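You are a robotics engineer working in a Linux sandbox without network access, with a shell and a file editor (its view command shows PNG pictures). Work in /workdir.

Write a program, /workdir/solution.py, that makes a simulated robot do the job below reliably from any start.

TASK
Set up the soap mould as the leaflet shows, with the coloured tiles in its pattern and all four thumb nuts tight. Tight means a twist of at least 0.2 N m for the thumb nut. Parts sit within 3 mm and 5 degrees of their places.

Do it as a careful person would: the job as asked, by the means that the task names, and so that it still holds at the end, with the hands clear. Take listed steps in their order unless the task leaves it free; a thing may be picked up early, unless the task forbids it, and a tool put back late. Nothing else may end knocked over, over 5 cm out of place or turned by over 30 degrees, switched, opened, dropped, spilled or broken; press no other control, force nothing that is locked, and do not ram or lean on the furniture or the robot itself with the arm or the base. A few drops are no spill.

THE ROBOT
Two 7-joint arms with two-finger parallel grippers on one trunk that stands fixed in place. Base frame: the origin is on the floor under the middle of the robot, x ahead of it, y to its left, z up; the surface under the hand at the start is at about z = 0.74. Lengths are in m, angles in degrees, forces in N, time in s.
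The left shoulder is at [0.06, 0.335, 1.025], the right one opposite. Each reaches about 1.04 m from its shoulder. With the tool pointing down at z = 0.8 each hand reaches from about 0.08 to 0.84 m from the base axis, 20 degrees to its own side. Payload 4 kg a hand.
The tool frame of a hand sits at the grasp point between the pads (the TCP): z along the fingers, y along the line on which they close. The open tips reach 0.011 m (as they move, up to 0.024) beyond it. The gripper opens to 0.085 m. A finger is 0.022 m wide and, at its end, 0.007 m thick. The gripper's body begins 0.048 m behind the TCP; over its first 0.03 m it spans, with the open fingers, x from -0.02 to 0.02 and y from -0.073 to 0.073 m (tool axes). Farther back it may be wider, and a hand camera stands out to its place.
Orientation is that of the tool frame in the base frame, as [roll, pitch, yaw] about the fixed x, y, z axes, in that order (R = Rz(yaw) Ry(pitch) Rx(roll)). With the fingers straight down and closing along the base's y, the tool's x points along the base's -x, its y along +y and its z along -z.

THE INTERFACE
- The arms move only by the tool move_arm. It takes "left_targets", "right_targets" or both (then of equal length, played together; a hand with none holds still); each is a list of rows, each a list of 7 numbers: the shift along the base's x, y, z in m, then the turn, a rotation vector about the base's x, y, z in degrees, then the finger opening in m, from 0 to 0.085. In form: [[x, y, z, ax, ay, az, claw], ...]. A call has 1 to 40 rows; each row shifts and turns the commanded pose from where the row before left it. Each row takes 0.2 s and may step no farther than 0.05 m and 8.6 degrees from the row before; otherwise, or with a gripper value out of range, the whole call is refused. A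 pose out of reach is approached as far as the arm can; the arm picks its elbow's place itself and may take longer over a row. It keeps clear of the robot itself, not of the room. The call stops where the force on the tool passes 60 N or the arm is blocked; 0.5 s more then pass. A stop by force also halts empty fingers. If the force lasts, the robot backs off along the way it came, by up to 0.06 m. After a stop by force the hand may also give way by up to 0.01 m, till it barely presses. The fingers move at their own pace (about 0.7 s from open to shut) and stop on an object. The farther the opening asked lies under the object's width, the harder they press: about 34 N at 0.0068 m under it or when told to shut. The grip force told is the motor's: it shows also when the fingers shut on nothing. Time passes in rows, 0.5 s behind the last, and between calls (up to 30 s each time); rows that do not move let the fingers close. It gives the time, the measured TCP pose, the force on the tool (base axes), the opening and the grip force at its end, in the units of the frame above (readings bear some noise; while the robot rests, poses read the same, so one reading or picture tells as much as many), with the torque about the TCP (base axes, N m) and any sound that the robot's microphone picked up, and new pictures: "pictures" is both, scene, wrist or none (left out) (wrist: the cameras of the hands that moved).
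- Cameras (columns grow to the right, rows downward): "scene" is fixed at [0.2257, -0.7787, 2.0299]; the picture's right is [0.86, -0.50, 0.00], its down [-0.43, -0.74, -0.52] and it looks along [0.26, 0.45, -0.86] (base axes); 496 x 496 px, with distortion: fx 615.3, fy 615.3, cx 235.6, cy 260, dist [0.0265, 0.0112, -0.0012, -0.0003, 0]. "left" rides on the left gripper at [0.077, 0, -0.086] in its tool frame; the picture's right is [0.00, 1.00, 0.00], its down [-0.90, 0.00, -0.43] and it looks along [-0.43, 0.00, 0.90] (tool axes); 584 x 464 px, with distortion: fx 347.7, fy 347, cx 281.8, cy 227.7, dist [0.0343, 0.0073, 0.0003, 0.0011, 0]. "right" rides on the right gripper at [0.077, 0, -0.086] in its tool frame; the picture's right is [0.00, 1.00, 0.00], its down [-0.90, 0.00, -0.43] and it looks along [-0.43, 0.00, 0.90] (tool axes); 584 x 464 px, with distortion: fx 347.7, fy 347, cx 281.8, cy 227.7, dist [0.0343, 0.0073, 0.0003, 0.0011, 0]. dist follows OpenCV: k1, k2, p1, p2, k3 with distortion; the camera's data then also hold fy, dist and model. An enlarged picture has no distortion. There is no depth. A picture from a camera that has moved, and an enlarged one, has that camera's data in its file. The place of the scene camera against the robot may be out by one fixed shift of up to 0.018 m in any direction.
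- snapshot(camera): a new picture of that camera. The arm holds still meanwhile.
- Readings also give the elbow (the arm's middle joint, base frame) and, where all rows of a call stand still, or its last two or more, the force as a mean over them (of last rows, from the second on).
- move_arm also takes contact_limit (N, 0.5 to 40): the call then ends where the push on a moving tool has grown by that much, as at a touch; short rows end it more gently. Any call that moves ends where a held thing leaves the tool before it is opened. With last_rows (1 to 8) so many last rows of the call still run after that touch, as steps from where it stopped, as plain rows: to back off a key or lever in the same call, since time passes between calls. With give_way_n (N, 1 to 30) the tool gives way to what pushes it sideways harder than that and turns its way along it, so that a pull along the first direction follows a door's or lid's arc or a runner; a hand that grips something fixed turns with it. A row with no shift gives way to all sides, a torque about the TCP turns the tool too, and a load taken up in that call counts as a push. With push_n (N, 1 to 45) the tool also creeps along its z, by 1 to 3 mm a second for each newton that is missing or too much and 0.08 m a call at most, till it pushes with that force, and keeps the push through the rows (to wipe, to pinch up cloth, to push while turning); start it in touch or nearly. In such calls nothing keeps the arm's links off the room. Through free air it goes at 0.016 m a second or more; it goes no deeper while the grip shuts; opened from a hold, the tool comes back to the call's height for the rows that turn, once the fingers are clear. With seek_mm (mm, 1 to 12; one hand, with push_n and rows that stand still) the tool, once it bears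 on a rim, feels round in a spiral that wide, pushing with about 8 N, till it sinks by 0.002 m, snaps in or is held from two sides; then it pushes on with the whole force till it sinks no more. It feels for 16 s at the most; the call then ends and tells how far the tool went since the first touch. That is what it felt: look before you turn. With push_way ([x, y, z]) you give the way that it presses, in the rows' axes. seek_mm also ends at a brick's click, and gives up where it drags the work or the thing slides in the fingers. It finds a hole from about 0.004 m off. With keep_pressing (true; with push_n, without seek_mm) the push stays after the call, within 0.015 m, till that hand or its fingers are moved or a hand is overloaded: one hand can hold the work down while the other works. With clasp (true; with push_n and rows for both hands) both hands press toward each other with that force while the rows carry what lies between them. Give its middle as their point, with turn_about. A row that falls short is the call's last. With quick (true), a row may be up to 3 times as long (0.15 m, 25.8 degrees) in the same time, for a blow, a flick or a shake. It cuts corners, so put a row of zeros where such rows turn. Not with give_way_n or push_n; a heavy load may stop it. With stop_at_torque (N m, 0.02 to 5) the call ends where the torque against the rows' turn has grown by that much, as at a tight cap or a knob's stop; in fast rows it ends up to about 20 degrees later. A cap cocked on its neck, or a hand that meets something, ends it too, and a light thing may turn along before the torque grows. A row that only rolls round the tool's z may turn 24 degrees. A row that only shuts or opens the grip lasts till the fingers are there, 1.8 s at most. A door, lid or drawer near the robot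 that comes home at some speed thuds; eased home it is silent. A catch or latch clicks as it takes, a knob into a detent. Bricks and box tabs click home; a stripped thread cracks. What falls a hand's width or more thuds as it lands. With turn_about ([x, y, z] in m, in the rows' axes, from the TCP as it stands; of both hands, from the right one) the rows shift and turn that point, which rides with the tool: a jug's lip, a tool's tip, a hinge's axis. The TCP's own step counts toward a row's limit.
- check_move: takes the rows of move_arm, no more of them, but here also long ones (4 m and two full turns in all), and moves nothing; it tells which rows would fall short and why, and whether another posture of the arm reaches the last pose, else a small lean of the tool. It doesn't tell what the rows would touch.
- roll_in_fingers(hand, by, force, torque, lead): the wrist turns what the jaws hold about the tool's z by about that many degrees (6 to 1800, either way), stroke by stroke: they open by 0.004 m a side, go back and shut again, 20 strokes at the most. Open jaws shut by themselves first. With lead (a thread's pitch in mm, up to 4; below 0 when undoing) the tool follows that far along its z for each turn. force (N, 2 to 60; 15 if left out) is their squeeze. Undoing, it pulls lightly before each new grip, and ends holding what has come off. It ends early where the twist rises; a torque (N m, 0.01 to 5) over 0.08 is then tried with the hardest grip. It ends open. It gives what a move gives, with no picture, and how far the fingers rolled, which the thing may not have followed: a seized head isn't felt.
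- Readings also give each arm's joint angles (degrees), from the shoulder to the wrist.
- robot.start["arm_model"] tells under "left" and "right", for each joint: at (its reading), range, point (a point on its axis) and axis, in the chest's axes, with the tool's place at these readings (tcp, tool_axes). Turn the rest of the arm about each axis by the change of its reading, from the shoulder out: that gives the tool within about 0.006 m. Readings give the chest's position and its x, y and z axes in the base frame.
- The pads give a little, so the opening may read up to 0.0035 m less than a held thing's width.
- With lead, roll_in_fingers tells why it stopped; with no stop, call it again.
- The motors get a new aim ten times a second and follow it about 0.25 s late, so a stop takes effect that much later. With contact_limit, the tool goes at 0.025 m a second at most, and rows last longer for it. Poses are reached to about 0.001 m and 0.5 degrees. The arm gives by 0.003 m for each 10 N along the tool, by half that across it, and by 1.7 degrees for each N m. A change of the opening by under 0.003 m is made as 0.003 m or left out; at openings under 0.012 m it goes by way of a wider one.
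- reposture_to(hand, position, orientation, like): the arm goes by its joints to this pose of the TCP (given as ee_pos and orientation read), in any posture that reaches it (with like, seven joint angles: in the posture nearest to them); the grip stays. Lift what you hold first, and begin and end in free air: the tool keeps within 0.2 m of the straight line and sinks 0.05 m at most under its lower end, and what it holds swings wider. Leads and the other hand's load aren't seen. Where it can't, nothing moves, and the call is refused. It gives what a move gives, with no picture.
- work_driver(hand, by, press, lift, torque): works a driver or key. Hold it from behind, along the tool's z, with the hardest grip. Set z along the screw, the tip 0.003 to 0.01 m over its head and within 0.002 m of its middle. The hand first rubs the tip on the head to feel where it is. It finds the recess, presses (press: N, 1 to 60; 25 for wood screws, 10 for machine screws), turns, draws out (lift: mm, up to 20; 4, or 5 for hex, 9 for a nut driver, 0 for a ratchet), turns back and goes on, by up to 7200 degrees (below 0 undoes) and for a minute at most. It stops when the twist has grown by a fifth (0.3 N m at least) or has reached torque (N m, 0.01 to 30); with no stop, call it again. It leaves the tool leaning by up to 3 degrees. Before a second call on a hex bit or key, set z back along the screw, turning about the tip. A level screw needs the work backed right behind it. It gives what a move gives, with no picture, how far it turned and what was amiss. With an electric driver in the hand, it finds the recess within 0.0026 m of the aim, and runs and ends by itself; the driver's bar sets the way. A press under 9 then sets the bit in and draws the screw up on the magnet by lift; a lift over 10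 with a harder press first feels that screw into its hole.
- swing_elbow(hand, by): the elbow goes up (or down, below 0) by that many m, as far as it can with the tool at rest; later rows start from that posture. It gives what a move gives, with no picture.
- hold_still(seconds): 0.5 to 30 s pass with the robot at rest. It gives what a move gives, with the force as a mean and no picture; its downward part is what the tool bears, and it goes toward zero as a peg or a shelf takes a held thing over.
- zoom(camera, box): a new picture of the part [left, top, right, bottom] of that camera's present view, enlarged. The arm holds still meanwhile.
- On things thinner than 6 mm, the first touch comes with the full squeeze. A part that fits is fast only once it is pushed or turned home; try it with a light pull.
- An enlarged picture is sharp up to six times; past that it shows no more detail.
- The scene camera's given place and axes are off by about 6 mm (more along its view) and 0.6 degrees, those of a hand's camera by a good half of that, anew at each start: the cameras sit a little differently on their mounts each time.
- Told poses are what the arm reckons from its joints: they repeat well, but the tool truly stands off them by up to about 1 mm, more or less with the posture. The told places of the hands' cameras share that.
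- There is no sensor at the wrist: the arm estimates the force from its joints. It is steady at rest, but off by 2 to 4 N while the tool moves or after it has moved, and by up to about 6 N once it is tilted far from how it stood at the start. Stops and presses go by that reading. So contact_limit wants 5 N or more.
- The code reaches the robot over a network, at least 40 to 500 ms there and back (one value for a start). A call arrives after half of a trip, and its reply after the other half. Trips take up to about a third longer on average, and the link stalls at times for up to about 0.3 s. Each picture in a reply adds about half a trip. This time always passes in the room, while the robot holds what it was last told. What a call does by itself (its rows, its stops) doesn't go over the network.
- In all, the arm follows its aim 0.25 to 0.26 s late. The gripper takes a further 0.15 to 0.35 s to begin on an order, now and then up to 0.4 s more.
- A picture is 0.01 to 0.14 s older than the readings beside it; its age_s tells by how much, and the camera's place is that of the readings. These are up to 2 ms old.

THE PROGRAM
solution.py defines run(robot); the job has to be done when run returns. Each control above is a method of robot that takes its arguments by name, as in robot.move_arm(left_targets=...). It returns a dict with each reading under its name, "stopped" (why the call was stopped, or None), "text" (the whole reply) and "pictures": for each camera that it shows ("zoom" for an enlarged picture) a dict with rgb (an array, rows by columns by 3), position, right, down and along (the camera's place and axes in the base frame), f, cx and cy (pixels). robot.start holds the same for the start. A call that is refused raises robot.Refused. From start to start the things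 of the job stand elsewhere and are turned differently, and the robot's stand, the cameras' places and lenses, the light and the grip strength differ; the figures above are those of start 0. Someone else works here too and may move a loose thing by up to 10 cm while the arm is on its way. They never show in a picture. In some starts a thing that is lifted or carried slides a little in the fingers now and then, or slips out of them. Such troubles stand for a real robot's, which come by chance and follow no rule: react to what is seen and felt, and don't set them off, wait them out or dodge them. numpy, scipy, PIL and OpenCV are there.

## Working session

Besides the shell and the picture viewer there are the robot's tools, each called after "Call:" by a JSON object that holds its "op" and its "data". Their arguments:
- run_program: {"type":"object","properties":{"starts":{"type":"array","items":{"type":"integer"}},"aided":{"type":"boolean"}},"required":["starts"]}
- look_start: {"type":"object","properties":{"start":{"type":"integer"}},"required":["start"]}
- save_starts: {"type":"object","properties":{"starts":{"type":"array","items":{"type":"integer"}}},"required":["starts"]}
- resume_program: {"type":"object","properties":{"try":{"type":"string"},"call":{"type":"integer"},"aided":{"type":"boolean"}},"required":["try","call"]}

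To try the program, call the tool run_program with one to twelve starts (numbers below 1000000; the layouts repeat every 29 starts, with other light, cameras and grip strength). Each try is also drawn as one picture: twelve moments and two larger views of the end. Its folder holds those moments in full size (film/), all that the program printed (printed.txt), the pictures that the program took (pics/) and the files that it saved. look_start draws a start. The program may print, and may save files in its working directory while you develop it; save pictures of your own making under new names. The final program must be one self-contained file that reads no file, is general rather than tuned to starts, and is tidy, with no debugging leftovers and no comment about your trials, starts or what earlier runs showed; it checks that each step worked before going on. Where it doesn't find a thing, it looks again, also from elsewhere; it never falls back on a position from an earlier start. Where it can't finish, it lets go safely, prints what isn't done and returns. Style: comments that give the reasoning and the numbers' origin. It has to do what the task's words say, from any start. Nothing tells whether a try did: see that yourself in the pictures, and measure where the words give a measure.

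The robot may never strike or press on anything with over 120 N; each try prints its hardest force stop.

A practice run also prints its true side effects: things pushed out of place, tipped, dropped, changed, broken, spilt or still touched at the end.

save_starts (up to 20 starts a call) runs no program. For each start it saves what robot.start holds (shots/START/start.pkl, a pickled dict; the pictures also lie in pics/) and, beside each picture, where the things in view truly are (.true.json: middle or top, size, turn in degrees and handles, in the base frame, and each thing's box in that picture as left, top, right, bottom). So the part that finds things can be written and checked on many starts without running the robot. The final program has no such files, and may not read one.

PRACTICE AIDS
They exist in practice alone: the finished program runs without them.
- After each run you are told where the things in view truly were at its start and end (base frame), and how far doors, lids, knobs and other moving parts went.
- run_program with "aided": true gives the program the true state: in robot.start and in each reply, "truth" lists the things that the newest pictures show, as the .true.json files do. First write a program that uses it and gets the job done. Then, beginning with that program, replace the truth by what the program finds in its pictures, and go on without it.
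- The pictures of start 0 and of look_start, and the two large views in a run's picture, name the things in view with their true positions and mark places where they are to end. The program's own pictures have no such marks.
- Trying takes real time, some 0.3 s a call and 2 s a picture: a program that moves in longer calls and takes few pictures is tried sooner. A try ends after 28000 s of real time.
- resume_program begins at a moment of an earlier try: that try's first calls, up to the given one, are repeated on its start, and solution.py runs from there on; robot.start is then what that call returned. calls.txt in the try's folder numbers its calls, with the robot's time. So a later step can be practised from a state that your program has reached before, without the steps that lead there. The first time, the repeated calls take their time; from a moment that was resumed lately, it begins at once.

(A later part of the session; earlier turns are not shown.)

```bash
cd /workdir; dev/fin; wc solution.py; python dev/unused.py; awk 'length>120' solution.py; md5sum solution.py; sed -n 1,520p solution.py
```

```text
  2386  16313 121411 solution.py
unused def run 2376
fff3a006c6e36bbde379198e77f45a01  solution.py
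"""Set up the soap mould: tiles in the leaflet's pattern, sides, ends, dividers and thumb nuts.

All seeing is done with the hand cameras, each calibrated on its own finger pads. A thing is
first found by its colour and then measured by fitting a model of its edges to the pictures.

The job is a list of slots on the base, in the order of the leaflet. For the first slot that is
not done, the program chooses a part, an arm and a grip, looks at the part again just before it
grips, feels the part into its seat, lets go, and looks whether it sits. A part that lies on its
side is passed to the other hand, one that is out of reach is set down nearer, and a base that
stands too far away is slid nearer by its studs. The nuts are rolled down in the fingers and then
wrung tight. Whatever has slipped or has been moved is searched for and taken up again.

Poses are 4 x 4 matrices in the base frame. Lengths are in m and angles in degrees unless noted.
"""

import contextlib
import copy
import functools
import itertools

import cv2
import numpy as np
from scipy import ndimage
from scipy.spatial import ConvexHull
from scipy.spatial.transform import Rotation

MM = 0.001
UP = np.array([0.0, 0.0, 1.0])
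HANDS = ("left", "right")
CORNERS = np.array(list(itertools.product((-1, 1), repeat=3)))
LATTICE = np.array(list(itertools.product(np.linspace(-1, 1, 5), repeat=3)))


# ------------------------------------------------------------------ frames

def frame(pos=(0, 0, 0), rot=None):
    """A rigid pose as a 4 x 4 matrix."""
    T = np.eye(4)
    T[:3, 3] = pos
    if rot is not None:
        T[:3, :3] = rot
    return T


def turn(axis, degrees):
    """Rotation matrix about a named axis or a unit vector."""
    if isinstance(axis, str):
        axis = np.eye(3)["xyz".index(axis)]
    return cv2.Rodrigues(np.asarray(axis, float) * np.radians(degrees))[0]


def flat(x, y, z, yaw):
    """Pose of a thing that stands upright."""
    return frame((x, y, z), turn("z", yaw))


def nudge(d):
    """Pose from a shift (m) and a rotation vector (rad)."""
    return frame(d[:3], Rotation.from_rotvec(d[3:]).as_matrix())


def gap(A, B):
    """The nudge that leads from A to B, in the axes of A."""
    D = inv(A) @ B
    return np.r_[D[:3, 3], Rotation.from_matrix(D[:3, :3]).as_rotvec()]


def inv(T):
    return frame(-T[:3, :3].T @ T[:3, 3], T[:3, :3].T)


def put(T, points):
    return np.asarray(points, float) @ T[:3, :3].T + T[:3, 3]


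def shifted(T, d):
    return frame(T[:3, 3] + d, T[:3, :3])


def heading(T):
    return np.degrees(np.arctan2(T[1, 0], T[0, 0]))


def wrap(degrees):
    return (degrees + 180.0) % 360.0 - 180.0


def unit(v):
    return v / np.maximum(np.linalg.norm(v, axis=-1, keepdims=True), 1e-12)


def norm(v):
    return float(np.linalg.norm(v))


def spread(mm, degrees):
    """Six tolerances of a pose, in m and rad, from mm and degrees."""
    return np.r_[np.broadcast_to(mm, 3) * MM, np.radians(np.broadcast_to(degrees, 3))]


# ---------------------------------------------------------------- pictures

class View:
    """One picture with the pose (x right, y down, z along) and lens of its camera."""

    def __init__(self, picture, pose, fingers=(), table=np.zeros(3)):
        self.pose = pose
        self.fingers = fingers     # boxes of the hand that hide a part of the picture
        self.table = table         # the tone that the table top has in this camera
        self.rgb = np.asarray(picture["rgb"], np.float32)
        self.size = np.array(self.rgb.shape[1::-1])
        self.f = np.array([picture["f"], picture.get("fy", picture["f"])])
        self.c = np.array([picture["cx"], picture["cy"]])
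        self.dist = np.asarray(picture.get("dist", np.zeros(5)), float)
        # Edges are found in log colour, so that shade and sunlight count alike.
        self.log = cv2.GaussianBlur(np.log(self.rgb + 25.0), (0, 0), 0.7)
        red, green, blue = np.moveaxis(np.log(cv2.GaussianBlur(self.rgb, (0, 0), 0.8) + 4), -1, 0)
        self.own_tone = np.dstack([red - green, blue - green, green])

    @property
    def eye(self):
        return self.pose[:3, 3]

    @property
    def tone(self):
        """Log of red to green, of blue to green and of green, counted from the table's."""
        return self.own_tone - np.float32(self.table)

    def covered(self, boxes):
        """The pixels that some boxes, or the fingers, cover."""
        mask = np.zeros(self.rgb.shape[:2], np.uint8)
        for T, half in [*boxes, *self.fingers]:
            # Only the part of a box that lies in front of the camera counts.
            points = put(T, LATTICE * half)
            at = self.pixels(points[put(inv(self.pose), points)[:, 2] > 0.02])
            if len(at):
                cv2.fillConvexPoly(mask, cv2.convexHull(np.rint(at).astype(np.int32)), 1)
        return mask > 0

    def bend(self, xy):
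        k1, k2, p1, p2, k3 = self.dist
        x, y = xy[..., 0], xy[..., 1]
        r2 = np.minimum(x * x + y * y, 4.0)
        k = 1 + r2 * (k1 + r2 * (k2 + r2 * k3))
        return np.stack([x * k + 2 * p1 * x * y + p2 * (r2 + 2 * x * x),
                         y * k + p1 * (r2 + 2 * y * y) + 2 * p2 * x * y], -1)

    def pixels(self, points):
        q = put(inv(self.pose), points)
        return self.bend(q[..., :2] / np.maximum(q[..., 2:], 1e-3)) * self.f + self.c

    def rays(self, pixels):
        want = (np.asarray(pixels, float) - self.c) / self.f
        xy = want.copy()
        for _ in range(5):
            xy += want - self.bend(xy)
        return unit(np.concatenate([xy, np.ones_like(xy[..., :1])], -1)) @ self.pose[:3, :3].T

    def on_level(self, pixels, z):
        d = self.rays(pixels)
        return self.eye + d * ((z - self.eye[2]) / np.minimum(d[..., 2:], -1e-3))

    def inside(self, pixels, margin=0):
        return ((pixels >= margin) & (pixels <= self.size - 1 - margin)).all(-1)

    def sees(self, points, boxes=(), margin=0):
        """Which points lie in the picture with no box (pose, half size) in front."""
        points = np.asarray(points, float)
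        ok = self.inside(self.pixels(points), margin)
        for T, half in [*boxes, *self.fingers]:
            back = inv(T)
            o = put(back, self.eye)
            d = put(back, points) - o
            d = np.where(np.abs(d) < 1e-9, 1e-9, d)
            a, b = (-half - o) / d, (half - o) / d
            enter, leave = np.minimum(a, b).max(-1), np.maximum(a, b).min(-1)
            ok &= ~((enter < leave) & (enter < 1) & (leave > 0))
        return ok


def sample(image, pixels):
    """Bilinear lookup of an image at an array (..., 2) of pixels; a mask is 0 beyond its rim."""
    flat_ = np.asarray(pixels, np.float32).reshape(-1, 2)
    n, width = len(flat_), 1024
    grid = np.zeros((-(-max(n, 1) // width) * width, 2), np.float32)
    grid[:n] = flat_
    out = cv2.remap(image, grid.reshape(-1, width, 2), None, cv2.INTER_LINEAR,
                    borderMode=cv2.BORDER_REPLICATE if image.ndim == 3 else cv2.BORDER_CONSTANT)
    return out.reshape(-1, *image.shape[2:])[:n].reshape(*np.shape(pixels)[:-1], *image.shape[2:])


# ------------------------------------------------------- edge models and fit

def box(low, high):
    """A box as its pose and half size, from two opposite corners in mm."""
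    low, high = np.array(low) * MM, np.array(high) * MM
    return frame((low + high) / 2), np.abs(high - low) / 2


def moved(T, boxes, grow=0.0):
    return [(T @ B, half + grow) for B, half in boxes]


def grown(boxes, by):
    return moved(np.eye(4), boxes, by)


def lowest(boxes):
    return min(T[2, 3] - np.abs(T[2, :3]) @ half for T, half in boxes)


def clearance(these, those):
    """Least distance between two sets of boxes along their separating axes; below 0 they cut."""
    if not len(these) or not len(those):
        return np.inf
    pairs = np.array(list(itertools.product(range(len(these)), range(len(those))))).T
    (A, a), (B, b) = [[np.array(column)[k] for column in zip(*boxes)]
                      for boxes, k in zip((these, those), pairs)]
    u, v = A[:, :3, :3].transpose(0, 2, 1), B[:, :3, :3].transpose(0, 2, 1)
    axes = np.concatenate([u, v, unit(np.cross(u[:, :, None], v[:, None]).reshape(-1, 9, 3))], 1)
    apart = (np.abs(axes @ (A - B)[:, :3, 3:]) - np.abs(axes @ A[:, :3, :3]) @ a[..., None]
             - np.abs(axes @ B[:, :3, :3]) @ b[..., None])[..., 0]
    return float(np.where(np.abs(axes).sum(2) > 0.5, apart, -np.inf).max(1).min())


class Shape:
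    """A thing as points on its edges and as solid boxes. It is drawn in mm and kept in m."""

    def __init__(self, step, slack=1.5):
        self.step = step            # between the points
        self.slack = slack          # how far (px) an edge may show from its true place
        self.points, self.tangents, self.faces = np.zeros((3, 0, 3))
        self.boxes, self.posts = [], []

    def add(self, points, tangents, faces=(0, 0, 0)):
        """faces: the normal of a wall that has to face the camera for the point to show."""
        self.points = np.r_[self.points, points * MM]
        self.tangents = np.r_[self.tangents, np.broadcast_to(tangents, points.shape)]
        self.faces = np.r_[self.faces, np.broadcast_to(faces, points.shape)]

    def line(self, a, b, face=(0, 0, 0), step=None):
        a, b = np.array(a, float), np.array(b, float)
        n = max(2, round(norm(b - a) / (step or self.step)))
        self.add(a + (b - a) * ((np.arange(n) + 0.5) / n)[:, None], unit(b - a), face)

    def loop(self, corners, z, wall=0):
        """A level outline, anticlockwise; wall=1 for the foot of a wall, -1 for that of a pit."""
        for a, b in zip(corners, np.roll(corners, -1, 0)):
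            self.line((*a, z), (*b, z), wall * np.array([b[1] - a[1], a[0] - b[0], 0]))

    def ring(self, x, y, z, rx, ry=None, n=24, wall=0):
        a = (np.arange(n) + 0.5) * 2 * np.pi / n
        c, s, ry = np.cos(a), np.sin(a), ry or rx
        self.add(np.c_[x + rx * c, y + ry * s, z + 0 * a], unit(np.c_[-rx * s, ry * c, 0 * a]),
                 unit(np.c_[ry * c, rx * s, 0 * a]) * wall)

    def prism(self, corners, low, high, axis=2):
        """All edges of an outline that is drawn out along an axis."""
        for a, b in zip(np.array(corners, float), np.roll(np.array(corners, float), -1, 0)):
            for level in (low, high):
                self.line(np.insert(a, axis, level), np.insert(b, axis, level))
            self.line(np.insert(a, axis, low), np.insert(a, axis, high))

    def solid(self, low, high):
        self.boxes.append(box(low, high))

    def post(self, x, y, z0, z1, radius):
        """An upright cylinder: its outline depends on where it is seen from."""
        self.posts.append(np.array([x, y, z0, z1, radius]) * MM)

    def joined(self, members):
        """This shape together with others, given as (shape, pose in this one's frame)."""
        whole = Shape(self.step)
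        whole.posts = self.posts
        for shape, T in [(self, np.eye(4)), *members]:
            whole.add(put(T, shape.points) / MM, shape.tangents @ T[:3, :3].T, shape.faces @ T[:3, :3].T)
            whole.boxes += moved(T, shape.boxes)
        return whole

    def shown(self, view, T, others=()):
        """The edge points (own frame) and their tangents that a view shows."""
        eye = put(inv(T), view.eye)
        keep = ((eye - self.points) * self.faces).sum(1) >= 0
        P, D = [self.points[keep]], [self.tangents[keep]]
        for x, y, z0, z1, radius in self.posts:
            side = unit(np.array([eye[1] - y, x - eye[0], 0.0])) * radius
            z = np.arange(z0 + MM, z1, 2 * MM)
            for s in (side, -side):
                P.append(np.c_[x + s[0] + 0 * z, y + s[1] + 0 * z, z])
                D.append(np.tile(UP, (len(z), 1)))
        P, D = np.concatenate(P), np.concatenate(D)
        # An edge that points at the camera has no direction in the picture.
        ok = np.abs((unit(P - eye) * D).sum(1)) < 0.97
        # The boxes are taken a little small, or they would hide their own edges.
        ok &= view.sees(put(T, P), [*moved(T, self.boxes, -0.15 * MM), *others], margin=3)
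        return P[ok], D[ok]


def rectangle(hx, hy, x=0.0, y=0.0):
    return np.array([(x - hx, y - hy), (x + hx, y - hy), (x + hx, y + hy), (x - hx, y + hy)])


class Probe:
    """Edge strength across the expected edges of a shape in one view.

    strength[i, k] belongs to point i, (k - half) half-pixels along its normal."""

    def __init__(self, view, shape, T, others, reach):
        self.view, self.half = view, int(2 * reach)
        self.P, D = shape.shown(view, T, others)
        self.at = view.pixels(put(T, self.P))
        along = unit(view.pixels(put(T, self.P + 1e-4 * D)) - self.at)
        self.normal = np.c_[-along[:, 1], along[:, 0]]
        t = np.arange(-self.half - 1, self.half + 2) / 2
        grid = (self.at[:, None, None] + self.normal[:, None, None] * t[:, None, None]
                + along[:, None, None] * np.array([-2.0, -1, 0, 1, 2])[:, None])
        profile = sample(view.log, grid).mean(2)
        self.strength = np.linalg.norm(profile[:, 2:] - profile[:, :-2], axis=-1)
        self.strength *= view.inside(grid[:, 1:-1, 2], 1)

    def offsets(self, T):
        """How far (px) the points move across their edges when the part stands at T."""
        return ((self.view.pixels(put(T, self.P)) - self.at) * self.normal).sum(1)

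    def slopes(self, T):
        here = self.offsets(T)
        return np.stack([self.offsets(T @ nudge(d)) - here for d in np.eye(6) * 1e-5], 1) / 1e-5

    def peaks(self, expected, window):
        """Place (px) and weight of the best edge within a window of the expected places."""
        s = self.strength
        t = (np.arange(1, s.shape[1] - 1) - self.half) / 2
        low, mid, high = s[:, :-2], s[:, 1:-1], s[:, 2:]
        worth = (np.sqrt(mid) * ((mid >= low) & (mid > high))
                 * np.exp(-0.5 * ((t - expected[:, None]) / window) ** 2))
        i, k = np.arange(len(s)), worth.argmax(1)
        a, b, c = low[i, k], mid[i, k], high[i, k]
        place = t[k] + 0.25 * (a - c) / np.minimum(a - 2 * b + c, -1e-9)
        # Grain gives slopes up to about 0.012 per pixel; clear edges give 0.06 and more.
        return place, np.clip((b - 0.012) / 0.05, 0, 1) * (worth[i, k] > 0)


def search(views, shape, T, doubt, others):
    """The rough pose of a shape within the doubt round T.

    Neighbouring edges look alike, so all are matched at once: random poses are drawn
    ever closer round the best ones, and rated on ever less blurred profiles."""
    span = norm(doubt[:3]) + doubt[3:].max() * np.abs(shape.points).max()
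    rng = np.random.default_rng(0)
    tries, best = rng.uniform(-1, 1, (1500, 6)), np.zeros((1, 6))
    # A short edge lies on its profiles only once the long ones are matched: hence two passes.
    for widths in ((0.16, 0.08), (0.08, 0.04, 0.02)):
        centre, there = best[0], T @ nudge(best[0] * doubt)
        probes = [Probe(v, shape, there, others, min(1.3 * span * v.f[0] / max(norm(T[:3, 3] - v.eye), 0.08) + 3, 70))
                  for v in views]
        probes = [(p, p.slopes(there) * doubt) for p in probes if len(p.P)]
        for width in widths:
            score = np.zeros(len(tries))
            for p, J in probes:
                blur = max(1.0, 0.8 * width * np.sqrt((J ** 2).sum(1).mean()))
                s = ndimage.gaussian_filter1d(np.sqrt(np.minimum(p.strength, 0.15)), blur, axis=1)
                s -= np.median(s, 1, keepdims=True)
                s[:, [0, -1]] = 0
                k = np.clip(np.rint(2 * (tries - centre) @ J.T).astype(int) + p.half, 0, 2 * p.half)
                score += s[np.arange(len(s)), k].sum(1)
            best = tries[np.argsort(-score)[:25]]
            near = np.repeat(best, 20, 0) + rng.normal(0, width * 0.7, (500, 6))
            alone = [np.where(axis, value, best[0])
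                     for axis in np.eye(6)[doubt > 0] for value in np.linspace(-1, 1, 33)]
            tries = np.r_[best, np.clip(near, -1.2, 1.2), alone]
    return T @ nudge(best[0] * doubt)


def fit(views, shape, T, doubt, others=(), wide=True):
    """Pose of a shape near T whose edges match the views best.

    doubt: how far each of the six pose values (own axes) may be off; 0 holds it fixed.
    wide: search all of that range first. Returns the pose, the share of its shown edge
    points that lie on an edge of the picture, and the count of those points."""
    start, free = T, np.flatnonzero(doubt > 0)
    if wide:
        T = search(views, shape, T, doubt, others)
    for windows in ((3.0, 2.0, 1.5), (1.5, 1.0, 1.0)):
        probes = [p for p in (Probe(v, shape, T, others, 8) for v in views) if len(p.P)]
        if not probes:
            return start, 0.0, 0
        J = np.concatenate([p.slopes(T) for p in probes])[:, free] * doubt[free]
        for window in windows:
            now = [p.offsets(T) for p in probes]
            found = [p.peaks(e, window) for p, e in zip(probes, now)]
            miss = np.concatenate([f[0] - e for f, e in zip(found, now)])
            clear = np.concatenate([f[1] for f in found])
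            # Errors of neighbouring points go together: they count as 2 px each.
            w = clear / (1 + (miss / window) ** 2) ** 2 / 2.0 ** 2
            off = gap(start, T)[free] / doubt[free]
            d = np.zeros(6)
            d[free] = doubt[free] * np.linalg.solve((J.T * w) @ J + np.eye(len(free)),
                                                    (J.T * w) @ miss - off)
            T = T @ nudge(d)
    return T, float(np.mean((np.abs(miss) < shape.slack) & (clear > 0.15))), len(miss)


def snugness(views, shape, T, others):
    """A finer measure than the share: how much of a shape lies within a pixel of an edge.

    A pose that others hide by more than a third earns less, for it would explain little."""
    probes = [Probe(view, shape, T, others, 4) for view in views]
    found = [p.peaks(np.zeros(len(p.P)), 1.0) for p in probes if len(p.P)]
    count = max(sum(len(p.P) for p in probes), sum(len(shape.shown(view, T)[0]) for view in views) / 1.5, 80)
    return sum(((np.abs(miss) < 1) & (clear > 0.15)).sum() for miss, clear in found) / count


# --------------------------------------------------------- finding by colour

# Hue, its half width (degrees) and least saturation of each material. They are counted from
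# the table's tone, which takes out the cast of the camera and of the light.
TINTS = {"pink": (17, 22, 0.17), "yellow": (-77, 14, 0.3), "green": (-136, 25, 0.2),
         "blue": (125, 25, 0.2), "wood": (-51, 12, 0.16), "brown": (-27, 15, 0.15),
         "brass": (-72, 20, 0.22)}


def tinted(tone, tint):
    """From 1 where a tone surely is of a material to -1 where it surely is not."""
    red, blue, bright = np.moveaxis(tone, -1, 0)
    saturation = np.hypot(red, blue)
    if tint in TINTS:
        hue, width, least = TINTS[tint]
        off = np.abs(wrap(np.degrees(np.arctan2(blue, red)) - hue))
        if tint == "brass":
            least = np.interp(bright, (0.3, 0.6), (least, 0.08))      # it pales where it glares
        sure = np.minimum((width - off) / 3, (saturation - least) / 0.03)
    else:
        # Grey and white things are less green than the table, and mostly brighter.
        sure = (0.8 * red + 0.5 * blue + 0.03 * np.clip(bright, -0.2, 1) - 0.032) / 0.012
        if tint == "white":
            sure = np.minimum(sure, np.minimum((0.17 - saturation) / 0.03, (bright + 0.45) / 0.1))
        else:
            sure = np.maximum(sure, np.maximum((saturation - 0.1) / 0.03, (-0.9 - bright) / 0.1))
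    return np.clip(sure, -1, 1).astype(np.float32)


class Outline:
    """Probes on the edges of a convex prism (mm), to tell how well it covers a patch of colour."""

    def __init__(self, corners, low, high, body):
        self.feet = body[ConvexHull(body).vertices]     # the points on which the whole thing can rest
        corners = np.c_[corners, np.zeros(len(corners))]
        walls = unit(np.cross(np.roll(corners, -1, 0) - corners, UP))
        probes = []
        for a, b, wall, before in zip(corners, np.roll(corners, -1, 0), walls, np.roll(walls, 1, 0)):
            n = int(np.clip(norm(b - a) / 15, 1, 4))
            for k, (z, lid) in itertools.product(range(n), ((low, -UP), (high, UP))):
                probes.append((a + (b - a) * (k + 0.5) / n + z * UP, wall, lid))
            probes.append((a + (low + high) / 2 * UP, wall, before))
        points, self.one, self.other = np.array(probes).transpose(1, 0, 2)
        self.points = points * MM
        self.middle = np.array([0, 0, low + high]) / 2 * MM
        self.half = np.abs(self.points - self.middle).max(0)

    def height(self, R):
        """How high the prism's middle lies when the thing, turned by R, rests on the table."""
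        return TABLE - (R[..., 2, :] @ (self.feet - self.middle).T).min(-1)

    def match(self, masks, R, t, margin):
        """For poses (R, t): the summed step from colour inside to none outside, and its most."""
        out = unit(self.one + self.other) * margin
        inner = self.points - np.clip(out, -0.8 * self.half, 0.8 * self.half)
        world = np.r_[inner, self.points + out] @ R.transpose(0, 2, 1) + t[:, None]
        total, most = np.zeros((2, len(t)))
        for view, mask in masks:
            eye = np.einsum("ni,nij->nj", view.eye - t, R)
            # The edges between a face that is turned to the camera and one that is not.
            rim = np.not_equal(*[eye @ n.T > (self.points * n).sum(1) for n in (self.one, self.other)])
            inside, outside = np.split(sample(mask, view.pixels(world)), 2, 1)
            total += ((inside - outside) * rim).sum(1)
            most += ((np.abs(inside) + np.abs(outside)) * rim).sum(1)
        return total, most


def climb(score, poses, steps, rng):
    """Improve each row of poses by random guesses with shrinking steps."""
    for shrink in 0.72 ** np.arange(10):
        guesses = poses[:, None] + rng.normal(0, shrink, (len(poses), 40, len(steps))) * steps
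        guesses[:, 0] = poses
        best = score(guesses.reshape(-1, len(steps))).reshape(len(poses), -1).argmax(1)
        poses = guesses[np.arange(len(poses)), best]
    return poses


def distinct(poses, scores, count, apart):
    """Indices of the best poses whose places lie apart from one another."""
    kept = []
    while len(kept) < count and scores.max() > -np.inf:
        kept.append(scores.argmax())
        scores = np.where(np.hypot(*(poses[:, :2] - poses[kept[-1], :2]).T) < apart, -np.inf, scores)
    return kept


def propose(masks, outline, rest, allowed, lift=0.0, tilt=0.0):
    """Likely poses of a thing in masks (view, image), as (pose, goodness).

    rest: how it is turned as it lies; allowed(points): where it may be;
    lift, tilt: how far (m, degrees) it may be off lying flat on the table."""
    rng = np.random.default_rng(0)
    height = outline.height(rest)
    # Seeds are lines of sight to the colour, given by where they are at that height and 1 m higher.
    spots = [(view, np.argwhere(mask > 0.5)[::3, ::-1]) for view, mask in masks]
    seeds = np.concatenate([np.stack([view.on_level(at, z) for z in (height, height + 1)], 1) for view, at in spots])
    seeds = seeds[allowed(seeds[:, 0])]
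    if not len(seeds):
        return []
    masks = [(view, mask) for view, mask in masks if view.inside(view.pixels(seeds[::7, 0])).any()]
    bounds = np.array([(0, -tilt, -tilt), (lift, tilt, tilt)])

    def frames(poses):
        # A pose is x, y, heading, lift and two tilts; a tilt raises the thing by itself.
        up, roll, pitch = np.clip(poses[:, 3:], *bounds).T
        R = Rotation.from_euler("xyz", np.c_[roll, pitch, poses[:, 2]], degrees=True).as_matrix() @ rest
        middle = np.c_[poses[:, :2], outline.height(R) + up]
        return R, middle - R @ outline.middle
```

```bash
cd /workdir; sed -n 520,1050p solution.py
```

```text
        return R, middle - R @ outline.middle

    def scorer(margin):
        soft = [(view, cv2.GaussianBlur(mask, (0, 0), 0.5 * margin * view.f[0] / (view.eye[2] - TABLE)))
                for view, mask in masks]
        return lambda poses: outline.match(soft, *frames(poses), margin)[0]

    size = outline.half.max()
    n = int(np.clip(len(seeds), 1000, 5000)) * (1 + round(tilt / 15))
    poses = np.c_[np.zeros((n, 2)), rng.uniform(0, 360, n), rng.uniform(*bounds, (n, 3)) * rng.uniform(0, 1, (n, 1))]
    low, high = seeds[rng.integers(len(seeds), size=n)].transpose(1, 0, 2)
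    R, t = frames(poses)
    poses[:, :2] = (low + (high - low) * ((t + R @ outline.middle)[:, 2:] - height))[:, :2]
    coarse, fine = scorer(3 * MM + size / 20), scorer(2.5 * MM)
    poses = poses[distinct(poses, coarse(poses), 14, 0.018)]
    steps = np.r_[size / 6, size / 6, 10, bounds[1] / 4]
    poses = climb(coarse, poses, steps, rng)
    poses = climb(fine, poses[distinct(poses, coarse(poses), 7, 0.012)], steps / 4, rng)
    R, t = frames(poses)
    total, most = outline.match(masks, R, t, 2.5 * MM)
    # A thing that shows with only a few probes must not pass for a good match.
    return [(frame(t[k], R[k]), total[k] / (most[k] + 6)) for k in distinct(poses, total, 7, 0.012)]


# ------------------------------------------------------------------- parts
# Sizes in mm, measured on close pictures of the kit. Each part has its origin in the
# middle of its foot, x along its length and z up; the fingers close along its y.

TABLE = 0.74
DECK = 14.0                     # top of the base
RIM = DECK + 40.0               # top of the boards that stand on it
STUDS = [(x, y) for x in (-110.0, 110.0) for y in (-72.5, 72.5)]
STUD_TOP = 65.0
STUD = 6 * MM
POCKETS = [(x, y) for y in (31.0, -31.0) for x in (-69.0, -23.0, 23.0, 69.0)]
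GROOVES = [(-95.4, 11.0), (-46.0, 5.0), (0.0, 5.0), (46.0, 5.0), (95.4, 11.0)]   # place, width
COLOURS = ("pink", "yellow", "green", "blue")


def base_shape():
    shape = Shape(6)
    shape.loop(rectangle(131.15, 91.1), DECK)
    shape.loop(rectangle(132, 92), 0, wall=1)
    shape.solid((-131.1, -91.1, 0), (131.1, 91.1, DECK - 3.5))
    for x, y in POCKETS:
        shape.loop(rectangle(21.5, 29.55, x, y), DECK)
        shape.loop(rectangle(21.5, 29.55, x, y), DECK - 3.4, wall=-1)
    for x, y in STUDS:
        shape.ring(x, y, STUD_TOP, 2, n=12)
        shape.post(x, y, RIM + 1, STUD_TOP - 2, 2.9)
    return shape


def side_shape():
    shape = Shape(5)
    notches = [(x + k * width / 2, y) for x, width in GROOVES[::-1]
               for k, y in ((1, 10), (1, 5), (-1, 5), (-1, 10))]
    shape.prism([(-120, -10), (120, -10), (120, 10), *notches, (-120, 10)], 0, 40)
    shape.solid((-120, -10, 0), (120, 5, 40))
    ends = [120, *(x for x, y in notches if y == 10), -120]
    for a, b in zip(ends[::2], ends[1::2]):
        shape.solid((a, 4, 0), (b, 10, 40))
    for x in (-110, 110):
        shape.ring(x, -2.5, 40, 3.6, n=12)
    return shape


def board_shape(length, thickness, slots=(), upward=True):
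    """A board 40 high; its slots are 5 wide and 20 deep, with a bevel of 2 at the mouth."""
    shape = Shape(4, slack=2.2)     # seen edge-on, its upper and lower edges run together
    level = (lambda z: z) if upward else (lambda z: 40 - z)
    cuts = [(x + dx, z) for x in slots[::-1]
            for dx, z in ((4.5, 40), (2.5, 38), (2.5, 20), (-2.5, 20), (-2.5, 38), (-4.5, 40))]
    a, t = length / 2, thickness / 2
    outline = [(-a, 0), (a, 0), (a, 40), *cuts, (-a, 40)]
    shape.prism([(x, level(z)) for x, z in outline], -t, t, axis=1)
    # Only its ends tell where it is along its length, so their outline gets more points.
    for x, z in itertools.product((-a, a), (0, 40)):
        shape.line((x, 0.7 - t, z), (x, t - 0.7, z), (-x * z, 0, 0), t / 4)
    shape.solid((-a, -t, level(0)), (a, t, level(20)))
    ends = [-a, *(x + dx for x in slots for dx in (-2.5, 2.5)), a]
    for x0, x1 in zip(ends[::2], ends[1::2]):
        shape.solid((x0, -t, level(0)), (x1, t, level(40)))
    return shape


def tile_shape(colour):
    """A plate with a boss on it; each colour has a boss of its own form."""
    shape = Shape(3)
    shape.prism(rectangle(28, 20), 0, 7.2)
    shape.solid((-28, -20, 0), (28, 20, 7.2))
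    if colour in ("yellow", "green"):
        a, b = (11.8, 11.8) if colour == "yellow" else (19.7, 10.3)
        shape.ring(0, 0, 18.2, a, b)
        shape.ring(0, 0, 7.2, a, b, wall=1)
        core = 0.7 * a, 0.7 * b
    else:
        hexagon = [(-11.2, -9.6), (11.2, -9.6), (19.8, 0), (11.2, 9.6), (-11.2, 9.6), (-19.8, 0)]
        corners = np.array(hexagon) if colour == "pink" else rectangle(17.7, 10)
        shape.loop(corners, 18.2)
        shape.loop(corners, 7.2, wall=1)
        core = np.abs(corners[0])
    shape.solid((-core[0], -core[1], 7), (*core, 18.2))
    return shape


NUT_HEIGHT = 15.0


def nut_shape():
    """A knurled head, 26 across and 10 high, on a collar."""
    shape = Shape(3, slack=2.6)     # brass blooms where it glares
    shape.ring(0, 0, NUT_HEIGHT, 12.55, n=32)
    for z, radius, n in ((5, 12.6, 32), (NUT_HEIGHT, 3.35, 24), (0, 3.35, 24), (0, 6.5, 24)):
        shape.ring(0, 0, z, radius, n=n)
    # Four crossed boxes stand for the round head.
    for angle in range(0, 180, 45):
        shape.boxes += moved(flat(0, 0, 0, angle), [box((-11.5, -4.8, 5), (11.5, 4.8, NUT_HEIGHT))])
    shape.solid((-4.5, -4.5, 0), (4.5, 4.5, 6))
    return shape


def rack_shape():
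    shape = Shape(6)
    shape.prism(rectangle(82, 114.5), 0, 8)
    shape.solid((-82, -114.5, 0), (82, 114.5, 8))
    for x in (-13, 67):
        shape.solid((x - 6, -114.5, 8), (x + 6, 114.5, 18))
    for y in (-68, 68):
        shape.solid((-80, y - 11, 8), (-58, y + 11, 18))
    return shape


class Kind:
    """A sort of part: its size, edges and colour, and how it is gripped.

    flips: the axes about which a half turn gives the same outline but another pose;
    width: between the pads; depth: of the finger tips under its top;
    offsets: places along its length where it may be gripped."""

    def __init__(self, name, size, shape, tint, flips="", width=0, depth=0, offsets=(0, -23, 23)):
        self.name, self.shape, self.tint = name, shape, tint
        self.size, self.offsets = np.array(size) * MM, np.array(offsets) * MM
        self.width, self.depth = width * MM, depth * MM
        self.hull = box((-size[0] / 2, -size[1] / 2, 0), (size[0] / 2, size[1] / 2, size[2]))
        self.flips = [np.eye(4), *(self.spun(axis, 180) for axis in flips)]
        self.tile = tint in COLOURS
        # It may come to rest turned by these angles about x; a nut also tips till its head touches.
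        self.rolls = (0, 37.6, 90, 180) if tint == "brass" else (0, 90, 180) if self.tile else (0, 90)
        # Colour is matched with the plate of a tile, the head of a nut, and the whole of all else.
        corners, low, high = rectangle(size[0] / 2, size[1] / 2), 0, 7.2 if self.tile else size[2]
        if tint == "brass":
            corners, low = [turn("z", a)[:2, 0] * size[0] / 2 for a in range(0, 360, 30)], 5
        self.outline = Outline(corners, low, high, shape.points)

    def spun(self, axis, degrees):
        """A turn about the part's middle."""
        return self.hull[0] @ frame(rot=turn(axis, degrees)) @ inv(self.hull[0])


BASE = Kind("base", (264, 184, DECK), base_shape(), "white")
RACK = Kind("rack", (164, 229, 8), rack_shape(), "brown")
SIDE = Kind("grooved side", (240, 20, 40), side_shape(), "wood", "z", 20, 22)
END = Kind("end board", (129, 10, 40), board_shape(129, 10), "wood", "", 10, 22)
SHORT = Kind("short divider", (129, 4, 40), board_shape(129, 4, (0,)), "white", "x", 4, 22)
# The long divider is gripped between two slots, since the short ones pass through these.
LONG = Kind("long divider", (179, 4, 40), board_shape(179, 4, (-46, 0, 46), False), "white", "x",
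            4, 20, (-23, 23))
NUT = Kind("thumb nut", (26, 26, NUT_HEIGHT), nut_shape(), "brass", "", 26, 12.5, (0,))
TILES = {colour: Kind(f"{colour} tile", (56, 40, 18.5), tile_shape(colour), colour, "", width, 10, (0,))
         for colour, width in zip(COLOURS, (20, 24, 21, 20))}
KIT = [SIDE] * 2 + [END] * 2 + [SHORT] * 3 + [LONG] + [*TILES.values()] * 2 + [NUT] * 4
SLOTS = [(LONG, flat(-0.069, 0, 0.008, 90)), *((SHORT, flat(0.027, y, 0.008, 0)) for y in (-0.084, -0.042, 0))]


class Part:
    """A thing on the table. seat is its pose on the base once it is fitted.

    state: "seen" from afar, "known" from close by, "held", or "moved" or "fallen" if it has
    to be found again."""

    def __init__(self, kind, pose, state="seen"):
        self.kind, self.pose, self.seat, self.state = kind, pose, None, state
        self.fumbles = 0        # grips on it that have failed in a row

    def __str__(self):
        return self.kind.name

    @property
    def middle(self):
        return put(self.pose, self.kind.hull[0][:3, 3])

    @property
    def upright(self):
        return self.pose[2, 2] > 0.7

    @property
    def solids(self):
        return moved(self.pose, self.kind.shape.boxes)

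    @property
    def bulk(self):
        """The boxes that a hand has to keep clear of."""
        if self.kind is BASE:
            studs = [box((x - 3, y - 3, 0), (x + 3, y + 3, STUD_TOP)) for x, y in STUDS]
            return moved(self.pose, [self.kind.hull, *studs])
        if self.kind is RACK or self.kind.tile:
            return self.solids
        return moved(self.pose, [self.kind.hull])


# ----------------------------------------------------------------- leaflet
# A tent card, 423 wide, whose face of 300 leans back at 60 degrees. Its frame lies in the
# middle of the face's foot, x away from the robot.

FACE = frame(rot=turn("y", -60) @ turn("z", -90))     # x to the reader's right, y up the face
PANEL = FACE @ frame((0.101, 0.0453, 0))              # middle of the drawing "from above"
PANEL_SCALE = 0.374
CARD = moved(FACE, [box((-212, 0, -60), (212, 300, 0))])


def card_shape():
    """The rim of the face, and that of the base in the drawing."""
    face, panel = Shape(10), Shape(4)
    face.loop(rectangle(211.5, 150, 0, 150), 0)
    panel.loop(rectangle(132, 92) * PANEL_SCALE, 0)
    return Shape(10).joined([(face, FACE), (panel, PANEL)])


def panel_match(view, poses):
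    """How well cards at poses (x, y, heading) match the drawing, and each pocket's colours."""
    cells = np.concatenate([rectangle(13, 20, x, y) for x, y in POCKETS])
    boards = [(x, y) for x in (-70, -25, 25, 70) for y in (-70, 70)]
    boards += [(x, y) for x in (-95, 95) for y in (-40, -15, 15, 40)]
    R = Rotation.from_euler("z", poses[:, 2:], degrees=True).as_matrix()

    def shows(spots, tints):
        spots = put(PANEL, np.c_[spots, np.zeros(len(spots))] * PANEL_SCALE * MM)
        world = spots @ R.transpose(0, 2, 1) + np.c_[poses[:, :2], np.full(len(R), TABLE)][:, None]
        tone = sample(view.tone, view.pixels(world))
        return np.stack([tinted(tone, tint) for tint in tints], -1)

    colours = shows(cells, COLOURS).reshape(len(R), 8, 4, 4).mean(2)
    return (2 * colours.max(2).mean(1) + shows(boards, ["wood"]).mean((1, 2))) / 3, colours


def find_card(view):
    """The card's pose, from the drawing of the tiles and the card's rim; None if it is not seen."""
    cold = np.maximum(tinted(view.tone, "blue"), tinted(view.tone, "green")) > 0
    seeds = view.on_level(np.argwhere(cold)[:, ::-1], TABLE + PANEL[2, 3])[:, :2]
    if not len(seeds):
        return None
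    rng = np.random.default_rng(0)
    yaw = rng.uniform(-30, 30, 8000)
    middles = seeds[rng.integers(len(seeds), size=len(yaw))] + rng.normal(0, 0.008, (len(yaw), 2))
    offset = Rotation.from_euler("z", yaw[:, None], degrees=True).apply(PANEL[:3, 3])[:, :2]
    poses = np.c_[middles - offset, yaw]
    poses = poses[distinct(poses, panel_match(view, poses)[0], 12, 0.006)]
    poses = climb(lambda guesses: panel_match(view, guesses)[0], poses, (0.006, 0.003, 4), rng)
    x, y, yaw = poses[panel_match(view, poses)[0].argmax()]
    T, share, _ = fit([view], card_shape(), flat(x, y, TABLE, yaw), spread((15, 8, 0), (0, 0, 8)))
    return T if share > 0.4 else None


def read_pattern(view, card):
    """The colour of each pocket, or None unless each is plain and each colour comes twice."""
    colours = panel_match(view, np.array([[*card[:2, 3], heading(card)]]))[1][0]
    ranked = np.sort(colours, 1)
    pattern = [COLOURS[k] for k in colours.argmax(1)]
    plain = (ranked[:, -1] - ranked[:, -2]).min() > 0.7
    return pattern if plain and sorted(pattern) == sorted(COLOURS * 2) else None


# -------------------------------------------------------------------- arms

POINT_DOWN = np.diag([-1.0, 1.0, -1.0])   # fingers down, camera on the robot's side
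WRIST = 0.3095      # TCP to the wrist joint (arm model)
UPPER_ARM, FOREARM = 0.4208, 0.3143
WIDE_OPEN = 0.085
REACH = 0.722       # shoulder to wrist: 0.735 fully stretched, less a margin for the elbow
LENS = frame((0.077, 0, -0.086), unit(np.array([[0, 1, 0], [-0.9025, 0, -0.4307],
                                                [-0.4307, 0, 0.9025]])).T)


class Trouble(Exception):
    """A step did not work out; the text says how."""


def leaning(twist, lean=(0.0, 0.0)):
    """Tool axes: turned about the vertical, then the tips swung along lean (x, y; degrees)."""
    return turn(unit(np.array([lean[1], -lean[0], 0.0])), norm(lean)) @ turn("z", twist) @ POINT_DOWN


def twist_and_lean(T):
    z = T[:3, 2]
    lean = unit(z[:2]) * np.degrees(np.arccos(np.clip(-z[2], -1, 1)))
    return heading(POINT_DOWN @ leaning(0, lean).T @ T[:3, :3] @ POINT_DOWN), lean


def tip_depth(opening):
    """How far the finger tips reach past the TCP: they swing on links of 57 mm."""
    return float(np.sqrt(57.15 ** 2 - (opening / MM / 2 - 5.9) ** 2) - 32.8) * MM


def hand_boxes(opening):
    """The hand in the tool frame: pads, their brackets and links, then body and camera."""
    w, tip = opening / MM / 2, tip_depth(opening) / MM
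    fingers = [((-11, w, tip - 37.5), (11, w + 7, tip)),
               ((-10, w + 7, tip - 40), (10, w + 14, tip - 8)),
               ((-20, w, tip - 70), (20, w + 22, tip - 39)),
               ((-14, w + 22, tip - 95), (14, min(w + 50, 73), tip - 48))]
    return [*(box(np.multiply(a, (1, k, 1)), np.multiply(b, (1, k, 1))) for a, b in fingers for k in (1, -1)),
            box((-20, -50, -78), (20, 50, -48)), box((-50, -50, -310), (50, 50, -78)),
            box((45, -25, -200), (110, 25, -72))]


def pad_shape(opening):
    """The edges of the two pads that the hand's own camera shows."""
    shape = Shape(2)
    root = tip_depth(opening) / MM - 37.3
    for k in (-1, 1):
        inner, rubber, outer = k * (opening / MM / 2 + np.array([0, 1.55, 6.6]))
        for x, y in ((-11.1, inner), (10.8, rubber), (10.8, outer)):
            shape.line((x, y, root + 2), (x, y, root + 30))
        # The tip is rounded: its outline lies 34.45 from the root.
        for x, z in ((10.8, root), (10.5, root + 34.45)):
            shape.line((x, rubber, z), (x, outer - k, z), step=0.5)
        shape.line((-9, inner, root), (9, inner, root))
    return shape


class Arm:
    """One arm: keeps the commanded pose (aim) and turns poses into rows."""

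    def __init__(self, link, hand):
        self.link, self.hand = link, hand
        self.side = 1 if hand == "left" else -1
        self.shoulder = np.array(link.last["chest position"]) + (0.06, 0.335 * self.side, 0)
        self.home = frame((0.45, 0.6 * self.side, 1.0), leaning(120 * self.side))    # out of the other's way
        self.aim = self.pose
        self.claw = min(self.opening, WIDE_OPEN)
        self.mount = LENS                   # the camera in the tool frame
        self.table = np.zeros(3)            # the table's tone in this camera
        self.part = self.way = None         # what the hand holds, and with which grip
        self.held = None                    # the part's pose in the tool frame

    def reading(self, name):
        return np.array(self.link.last[f"{self.hand}_{name}"], float)

    @property
    def pose(self):
        rot = Rotation.from_euler("xyz", self.reading("orientation"), degrees=True)
        return frame(self.reading("ee_pos"), rot.as_matrix())

    @property
    def opening(self):
        return float(self.reading("grip_width"))

    @property
    def load(self):
        """The boxes of what the hand holds, in the tool frame."""
        return [] if self.part is None else moved(self.held, [self.part.kind.hull])

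    @property
    def wound_now(self):
        return -self.side * self.reading("joint angles")[6]

    def wrist(self, T):
        """Where T puts the wrist, from the shoulder: distance over the floor, bearing (rad), height."""
        x, y, z = T[:3, 3] - WRIST * T[:3, 2] - self.shoulder
        return np.array([np.hypot(x, y), np.arctan2(y, x), z])

    def with_wrist(self, place, rot):
        """The tool pose with these axes that has its wrist at a place."""
        r, bearing, z = place
        return frame(self.shoulder + (r * np.cos(bearing), r * np.sin(bearing), z) + WRIST * rot[:, 2], rot)

    def stretch(self, T):
        return norm(self.wrist(T)[::2])

    def posture(self, T):
        """The seven joint angles that give T with the elbow at its highest; the arms mirror each other."""
        r, bearing, z = self.wrist(T)
        d, u, f = np.hypot(r, z), UPPER_ARM, FOREARM
        cosines = (d * d + u * u - f * f) / (2 * d * u), (d * d - u * u - f * f) / (2 * u * f)
        rise, bend = np.arccos(np.clip(cosines, -1, 1))
        bearing, lift, bend = np.degrees([bearing, np.arctan2(r, z) - rise, bend])
        R = (turn("z", bearing) @ turn("y", lift + bend)).T @ T[:3, :3]
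        roll, pitch, spin = np.degrees(np.arctan2([R[1, 2], norm(R[:2, 2]), -R[2, 1]], [R[0, 2], R[2, 2], R[2, 0]]))
        return np.array([-self.side * bearing, lift, 0, bend, self.side * roll, pitch, self.side * spin])

    def wound(self, T):
        """How far T winds the last joint, anticlockwise from the middle of its range."""
        return -self.side * self.posture(T)[6]

    def reaches(self, T, margin=1.0):
        """Whether T keeps a margin from the ends of the joints (6th: 117, 7th: 175 degrees).

        The upper arm must not stand upright, nor the hand in line with the forearm:
        through such poses the arm comes out in a posture that cannot be foreseen."""
        if self.stretch(T) > REACH + 0.008 * (1 - margin):
            return False
        _, lift, _, _, roll, pitch, spin = self.posture(T)
        return (lift > 16 * margin and pitch * np.cos(np.radians(roll)) > 8 * margin
                and pitch < 116 - 6 * margin and abs(spin) < 175 - 30 * margin)

    def path(self, goals, step=0.045):
        """Tool poses, one for each row, through some goals.

        The wrist swings round the shoulder, so that the way stays within reach if its ends are."""
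        poses, start, wound = [], self.aim, self.wound_now
        for goal in goals:
            (t0, l0), (t1, l1) = twist_and_lean(start), twist_and_lean(goal)
            w0, w1, spin = self.wrist(start), self.wrist(goal), wrap(t1 - t0)
            if abs(spin) > 12 or norm((goal - start)[:2, 3]) > 0.05:
                # Turn the way round that the last joint allows.
                need = self.wound(goal) - wound
                spin, wound = need + wrap(spin - need), wound + need
            # A lean that is the same within the hand at both ends turns with it: the load stays level.
            swept = spin * (norm(turn("z", spin)[:2, :2] @ l0 - l1) < 6)
            l1 = turn("z", -swept)[:2, :2] @ l1

            def at(k):
                lean = turn("z", k * swept)[:2, :2] @ (l0 + k * (l1 - l0))
                return self.with_wrist(w0 + k * (w1 - w0), leaning(t0 + k * spin, lean))

            length = 8 * max(map(norm, np.diff([at(k / 8)[:3, 3] for k in range(9)], axis=0)))
            n = int(max(1, np.ceil(length / step), np.ceil((abs(spin) + norm(l1 - l0)) / 8)))
            poses += [at(k / n) for k in range(1, n + 1)]
            start = goal
        return poses

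    def swept(self, goals):
        """The boxes of hand and load all along the way through some goals."""
        return [b for T in self.path(goals) or [self.aim] for b in moved(T, [*hand_boxes(0.05), *self.load])]

    def play(self, rows, **options):
        """Run rows; returns why the arm was stopped, or None."""
        stopped = None
        for i in range(0, len(rows), 40):
            some = [[float(x) for x in row] for row in rows[i:i + 40]]
            reply = self.link.call("move_arm", **{f"{self.hand}_targets": some}, **options)
            stopped = reply["stopped"] or ("it fell short" if "out of reach" in reply["text"] else None)
            if stopped:
                self.aim = self.pose
                break
        # The thinnest part is 4 mm thick.
        if self.part is not None and self.claw == 0 and (self.opening < 2 * MM or "left the" in str(stopped)):
            part, self.part = self.part, None
            part.pose, part.state = self.pose @ self.held, "fallen"
            raise Trouble(f"the {part} slipped out of the {self.hand} hand")
        return stopped

    def go(self, *goals, claw=None, step=0.045, rest=0, **options):
        """Move through poses; returns why the arm was stopped, or None."""
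        self.claw = self.claw if claw is None else claw
        rows = []
        for to in self.path(goals, step):
            spin = Rotation.from_matrix(to[:3, :3] @ self.aim[:3, :3].T).as_rotvec(degrees=True)
            rows.append([*(to[:3, 3] - self.aim[:3, 3]), *spin, self.claw])
            self.aim = to
        return self.play(rows + [[0, 0, 0, 0, 0, 0, self.claw]] * rest, **options)

    def settle(self, T, within=0.4 * MM):
        """Go to T and take off what the measured pose misses.

        The joints stick and slip by about 0.3 mm and 0.2 degrees in every move, so
        each further miss is taken off by a smaller share."""
        for gain in (1.0, 1.0, 0.6, 0.4):
            miss = T[:3, 3] - self.pose[:3, 3]
            spin = Rotation.from_matrix(T[:3, :3] @ self.pose[:3, :3].T).as_rotvec()
            # A turn counts by what it does to the end of a board, 0.1 m away.
            if max(norm(miss * (1, 1, 0.3)), 0.1 * norm(spin * (0.4, 0.4, 1))) < within:
                break
            rot = Rotation.from_rotvec(gain * spin).as_matrix()
            self.move(frame(self.aim[:3, 3] + gain * miss, rot @ self.aim[:3, :3]), rest=1)

    def move(self, *poses, **options):
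        """Like go, for a way that ought to be free."""
        stopped = self.go(*poses, **options)
        if stopped:
            raise Trouble(f"the {self.hand} arm was stopped: {stopped}")

    def grip(self, opening):
        self.go(claw=opening, rest=1)

    def lift_elbow(self):
        """Left to itself, the elbow wanders to the side with every turn of the hand."""
        if abs(self.reading("joint angles")[2]) > 25:
            self.link.call("swing_elbow", hand=self.hand, by=0.3)

    def untangle(self):
        """Go home by the joints if the arm is far from the posture that is planned with."""
        if np.abs(self.reading("joint angles") - self.posture(self.pose)).max() > 90:
            self.aim = self.pose
            self.go(self.with_wrist((0.45, self.wrist(self.pose)[1], 0.3), self.pose[:3, :3]))
            angles = Rotation.from_matrix(self.home[:3, :3]).as_euler("xyz", degrees=True)
            self.link.call("reposture_to", hand=self.hand, position=self.home[:3, 3].tolist(),
                           orientation=angles.tolist(), like=self.posture(self.home).tolist())
            self.aim = self.pose

    def view(self, picture):
        fingers = moved(self.pose, hand_boxes(self.opening)[:8], 0.5 * MM)
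        return View(picture, self.pose @ self.mount, fingers, self.table)

    def calibrate(self, views):
        """Find how the camera truly sits, from the open fingers in its views, and its colour cast.

        Returns whether the fingers were made out."""
        tools = [view.pose @ inv(self.mount) for view in views]
        own = [copy.copy(view) for view in views]
        for view in own:
            view.pose, view.fingers = self.mount, ()
        pads, fits = pad_shape(self.opening), []
        # The camera may be off by 10 mm across its view and by 20 mm along it. From far off
        # the fit takes one edge of a pad for the next, and then matches under half of them.
        for start in sorted(itertools.product((0, -7, 7), (0, -7, 7), (0, -9, 9, -18, 18)),
                            key=lambda start: norm(np.multiply(start, (3, 3, 1)))):
            T = frame(LENS[:3, :3] @ start * MM)
            for doubt, wide in ((spread((9, 9, 14), 1.3), True), (spread(2, 1), True), (spread(2, 1), False)):
                T, share, _ = fit(own, pads, T, doubt, wide=wide)
            fits.append((share, T))
            if len(fits) > 2 and max(share for share, _ in fits) > 0.92:
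                break
        share, T = max(fits, key=lambda f: f[0])
        if share < 0.75:
            return False
        self.mount = inv(T) @ self.mount
        for view, tool in zip(views, tools):
            view.pose = tool @ self.mount
        self.table = table_tone(views)
```

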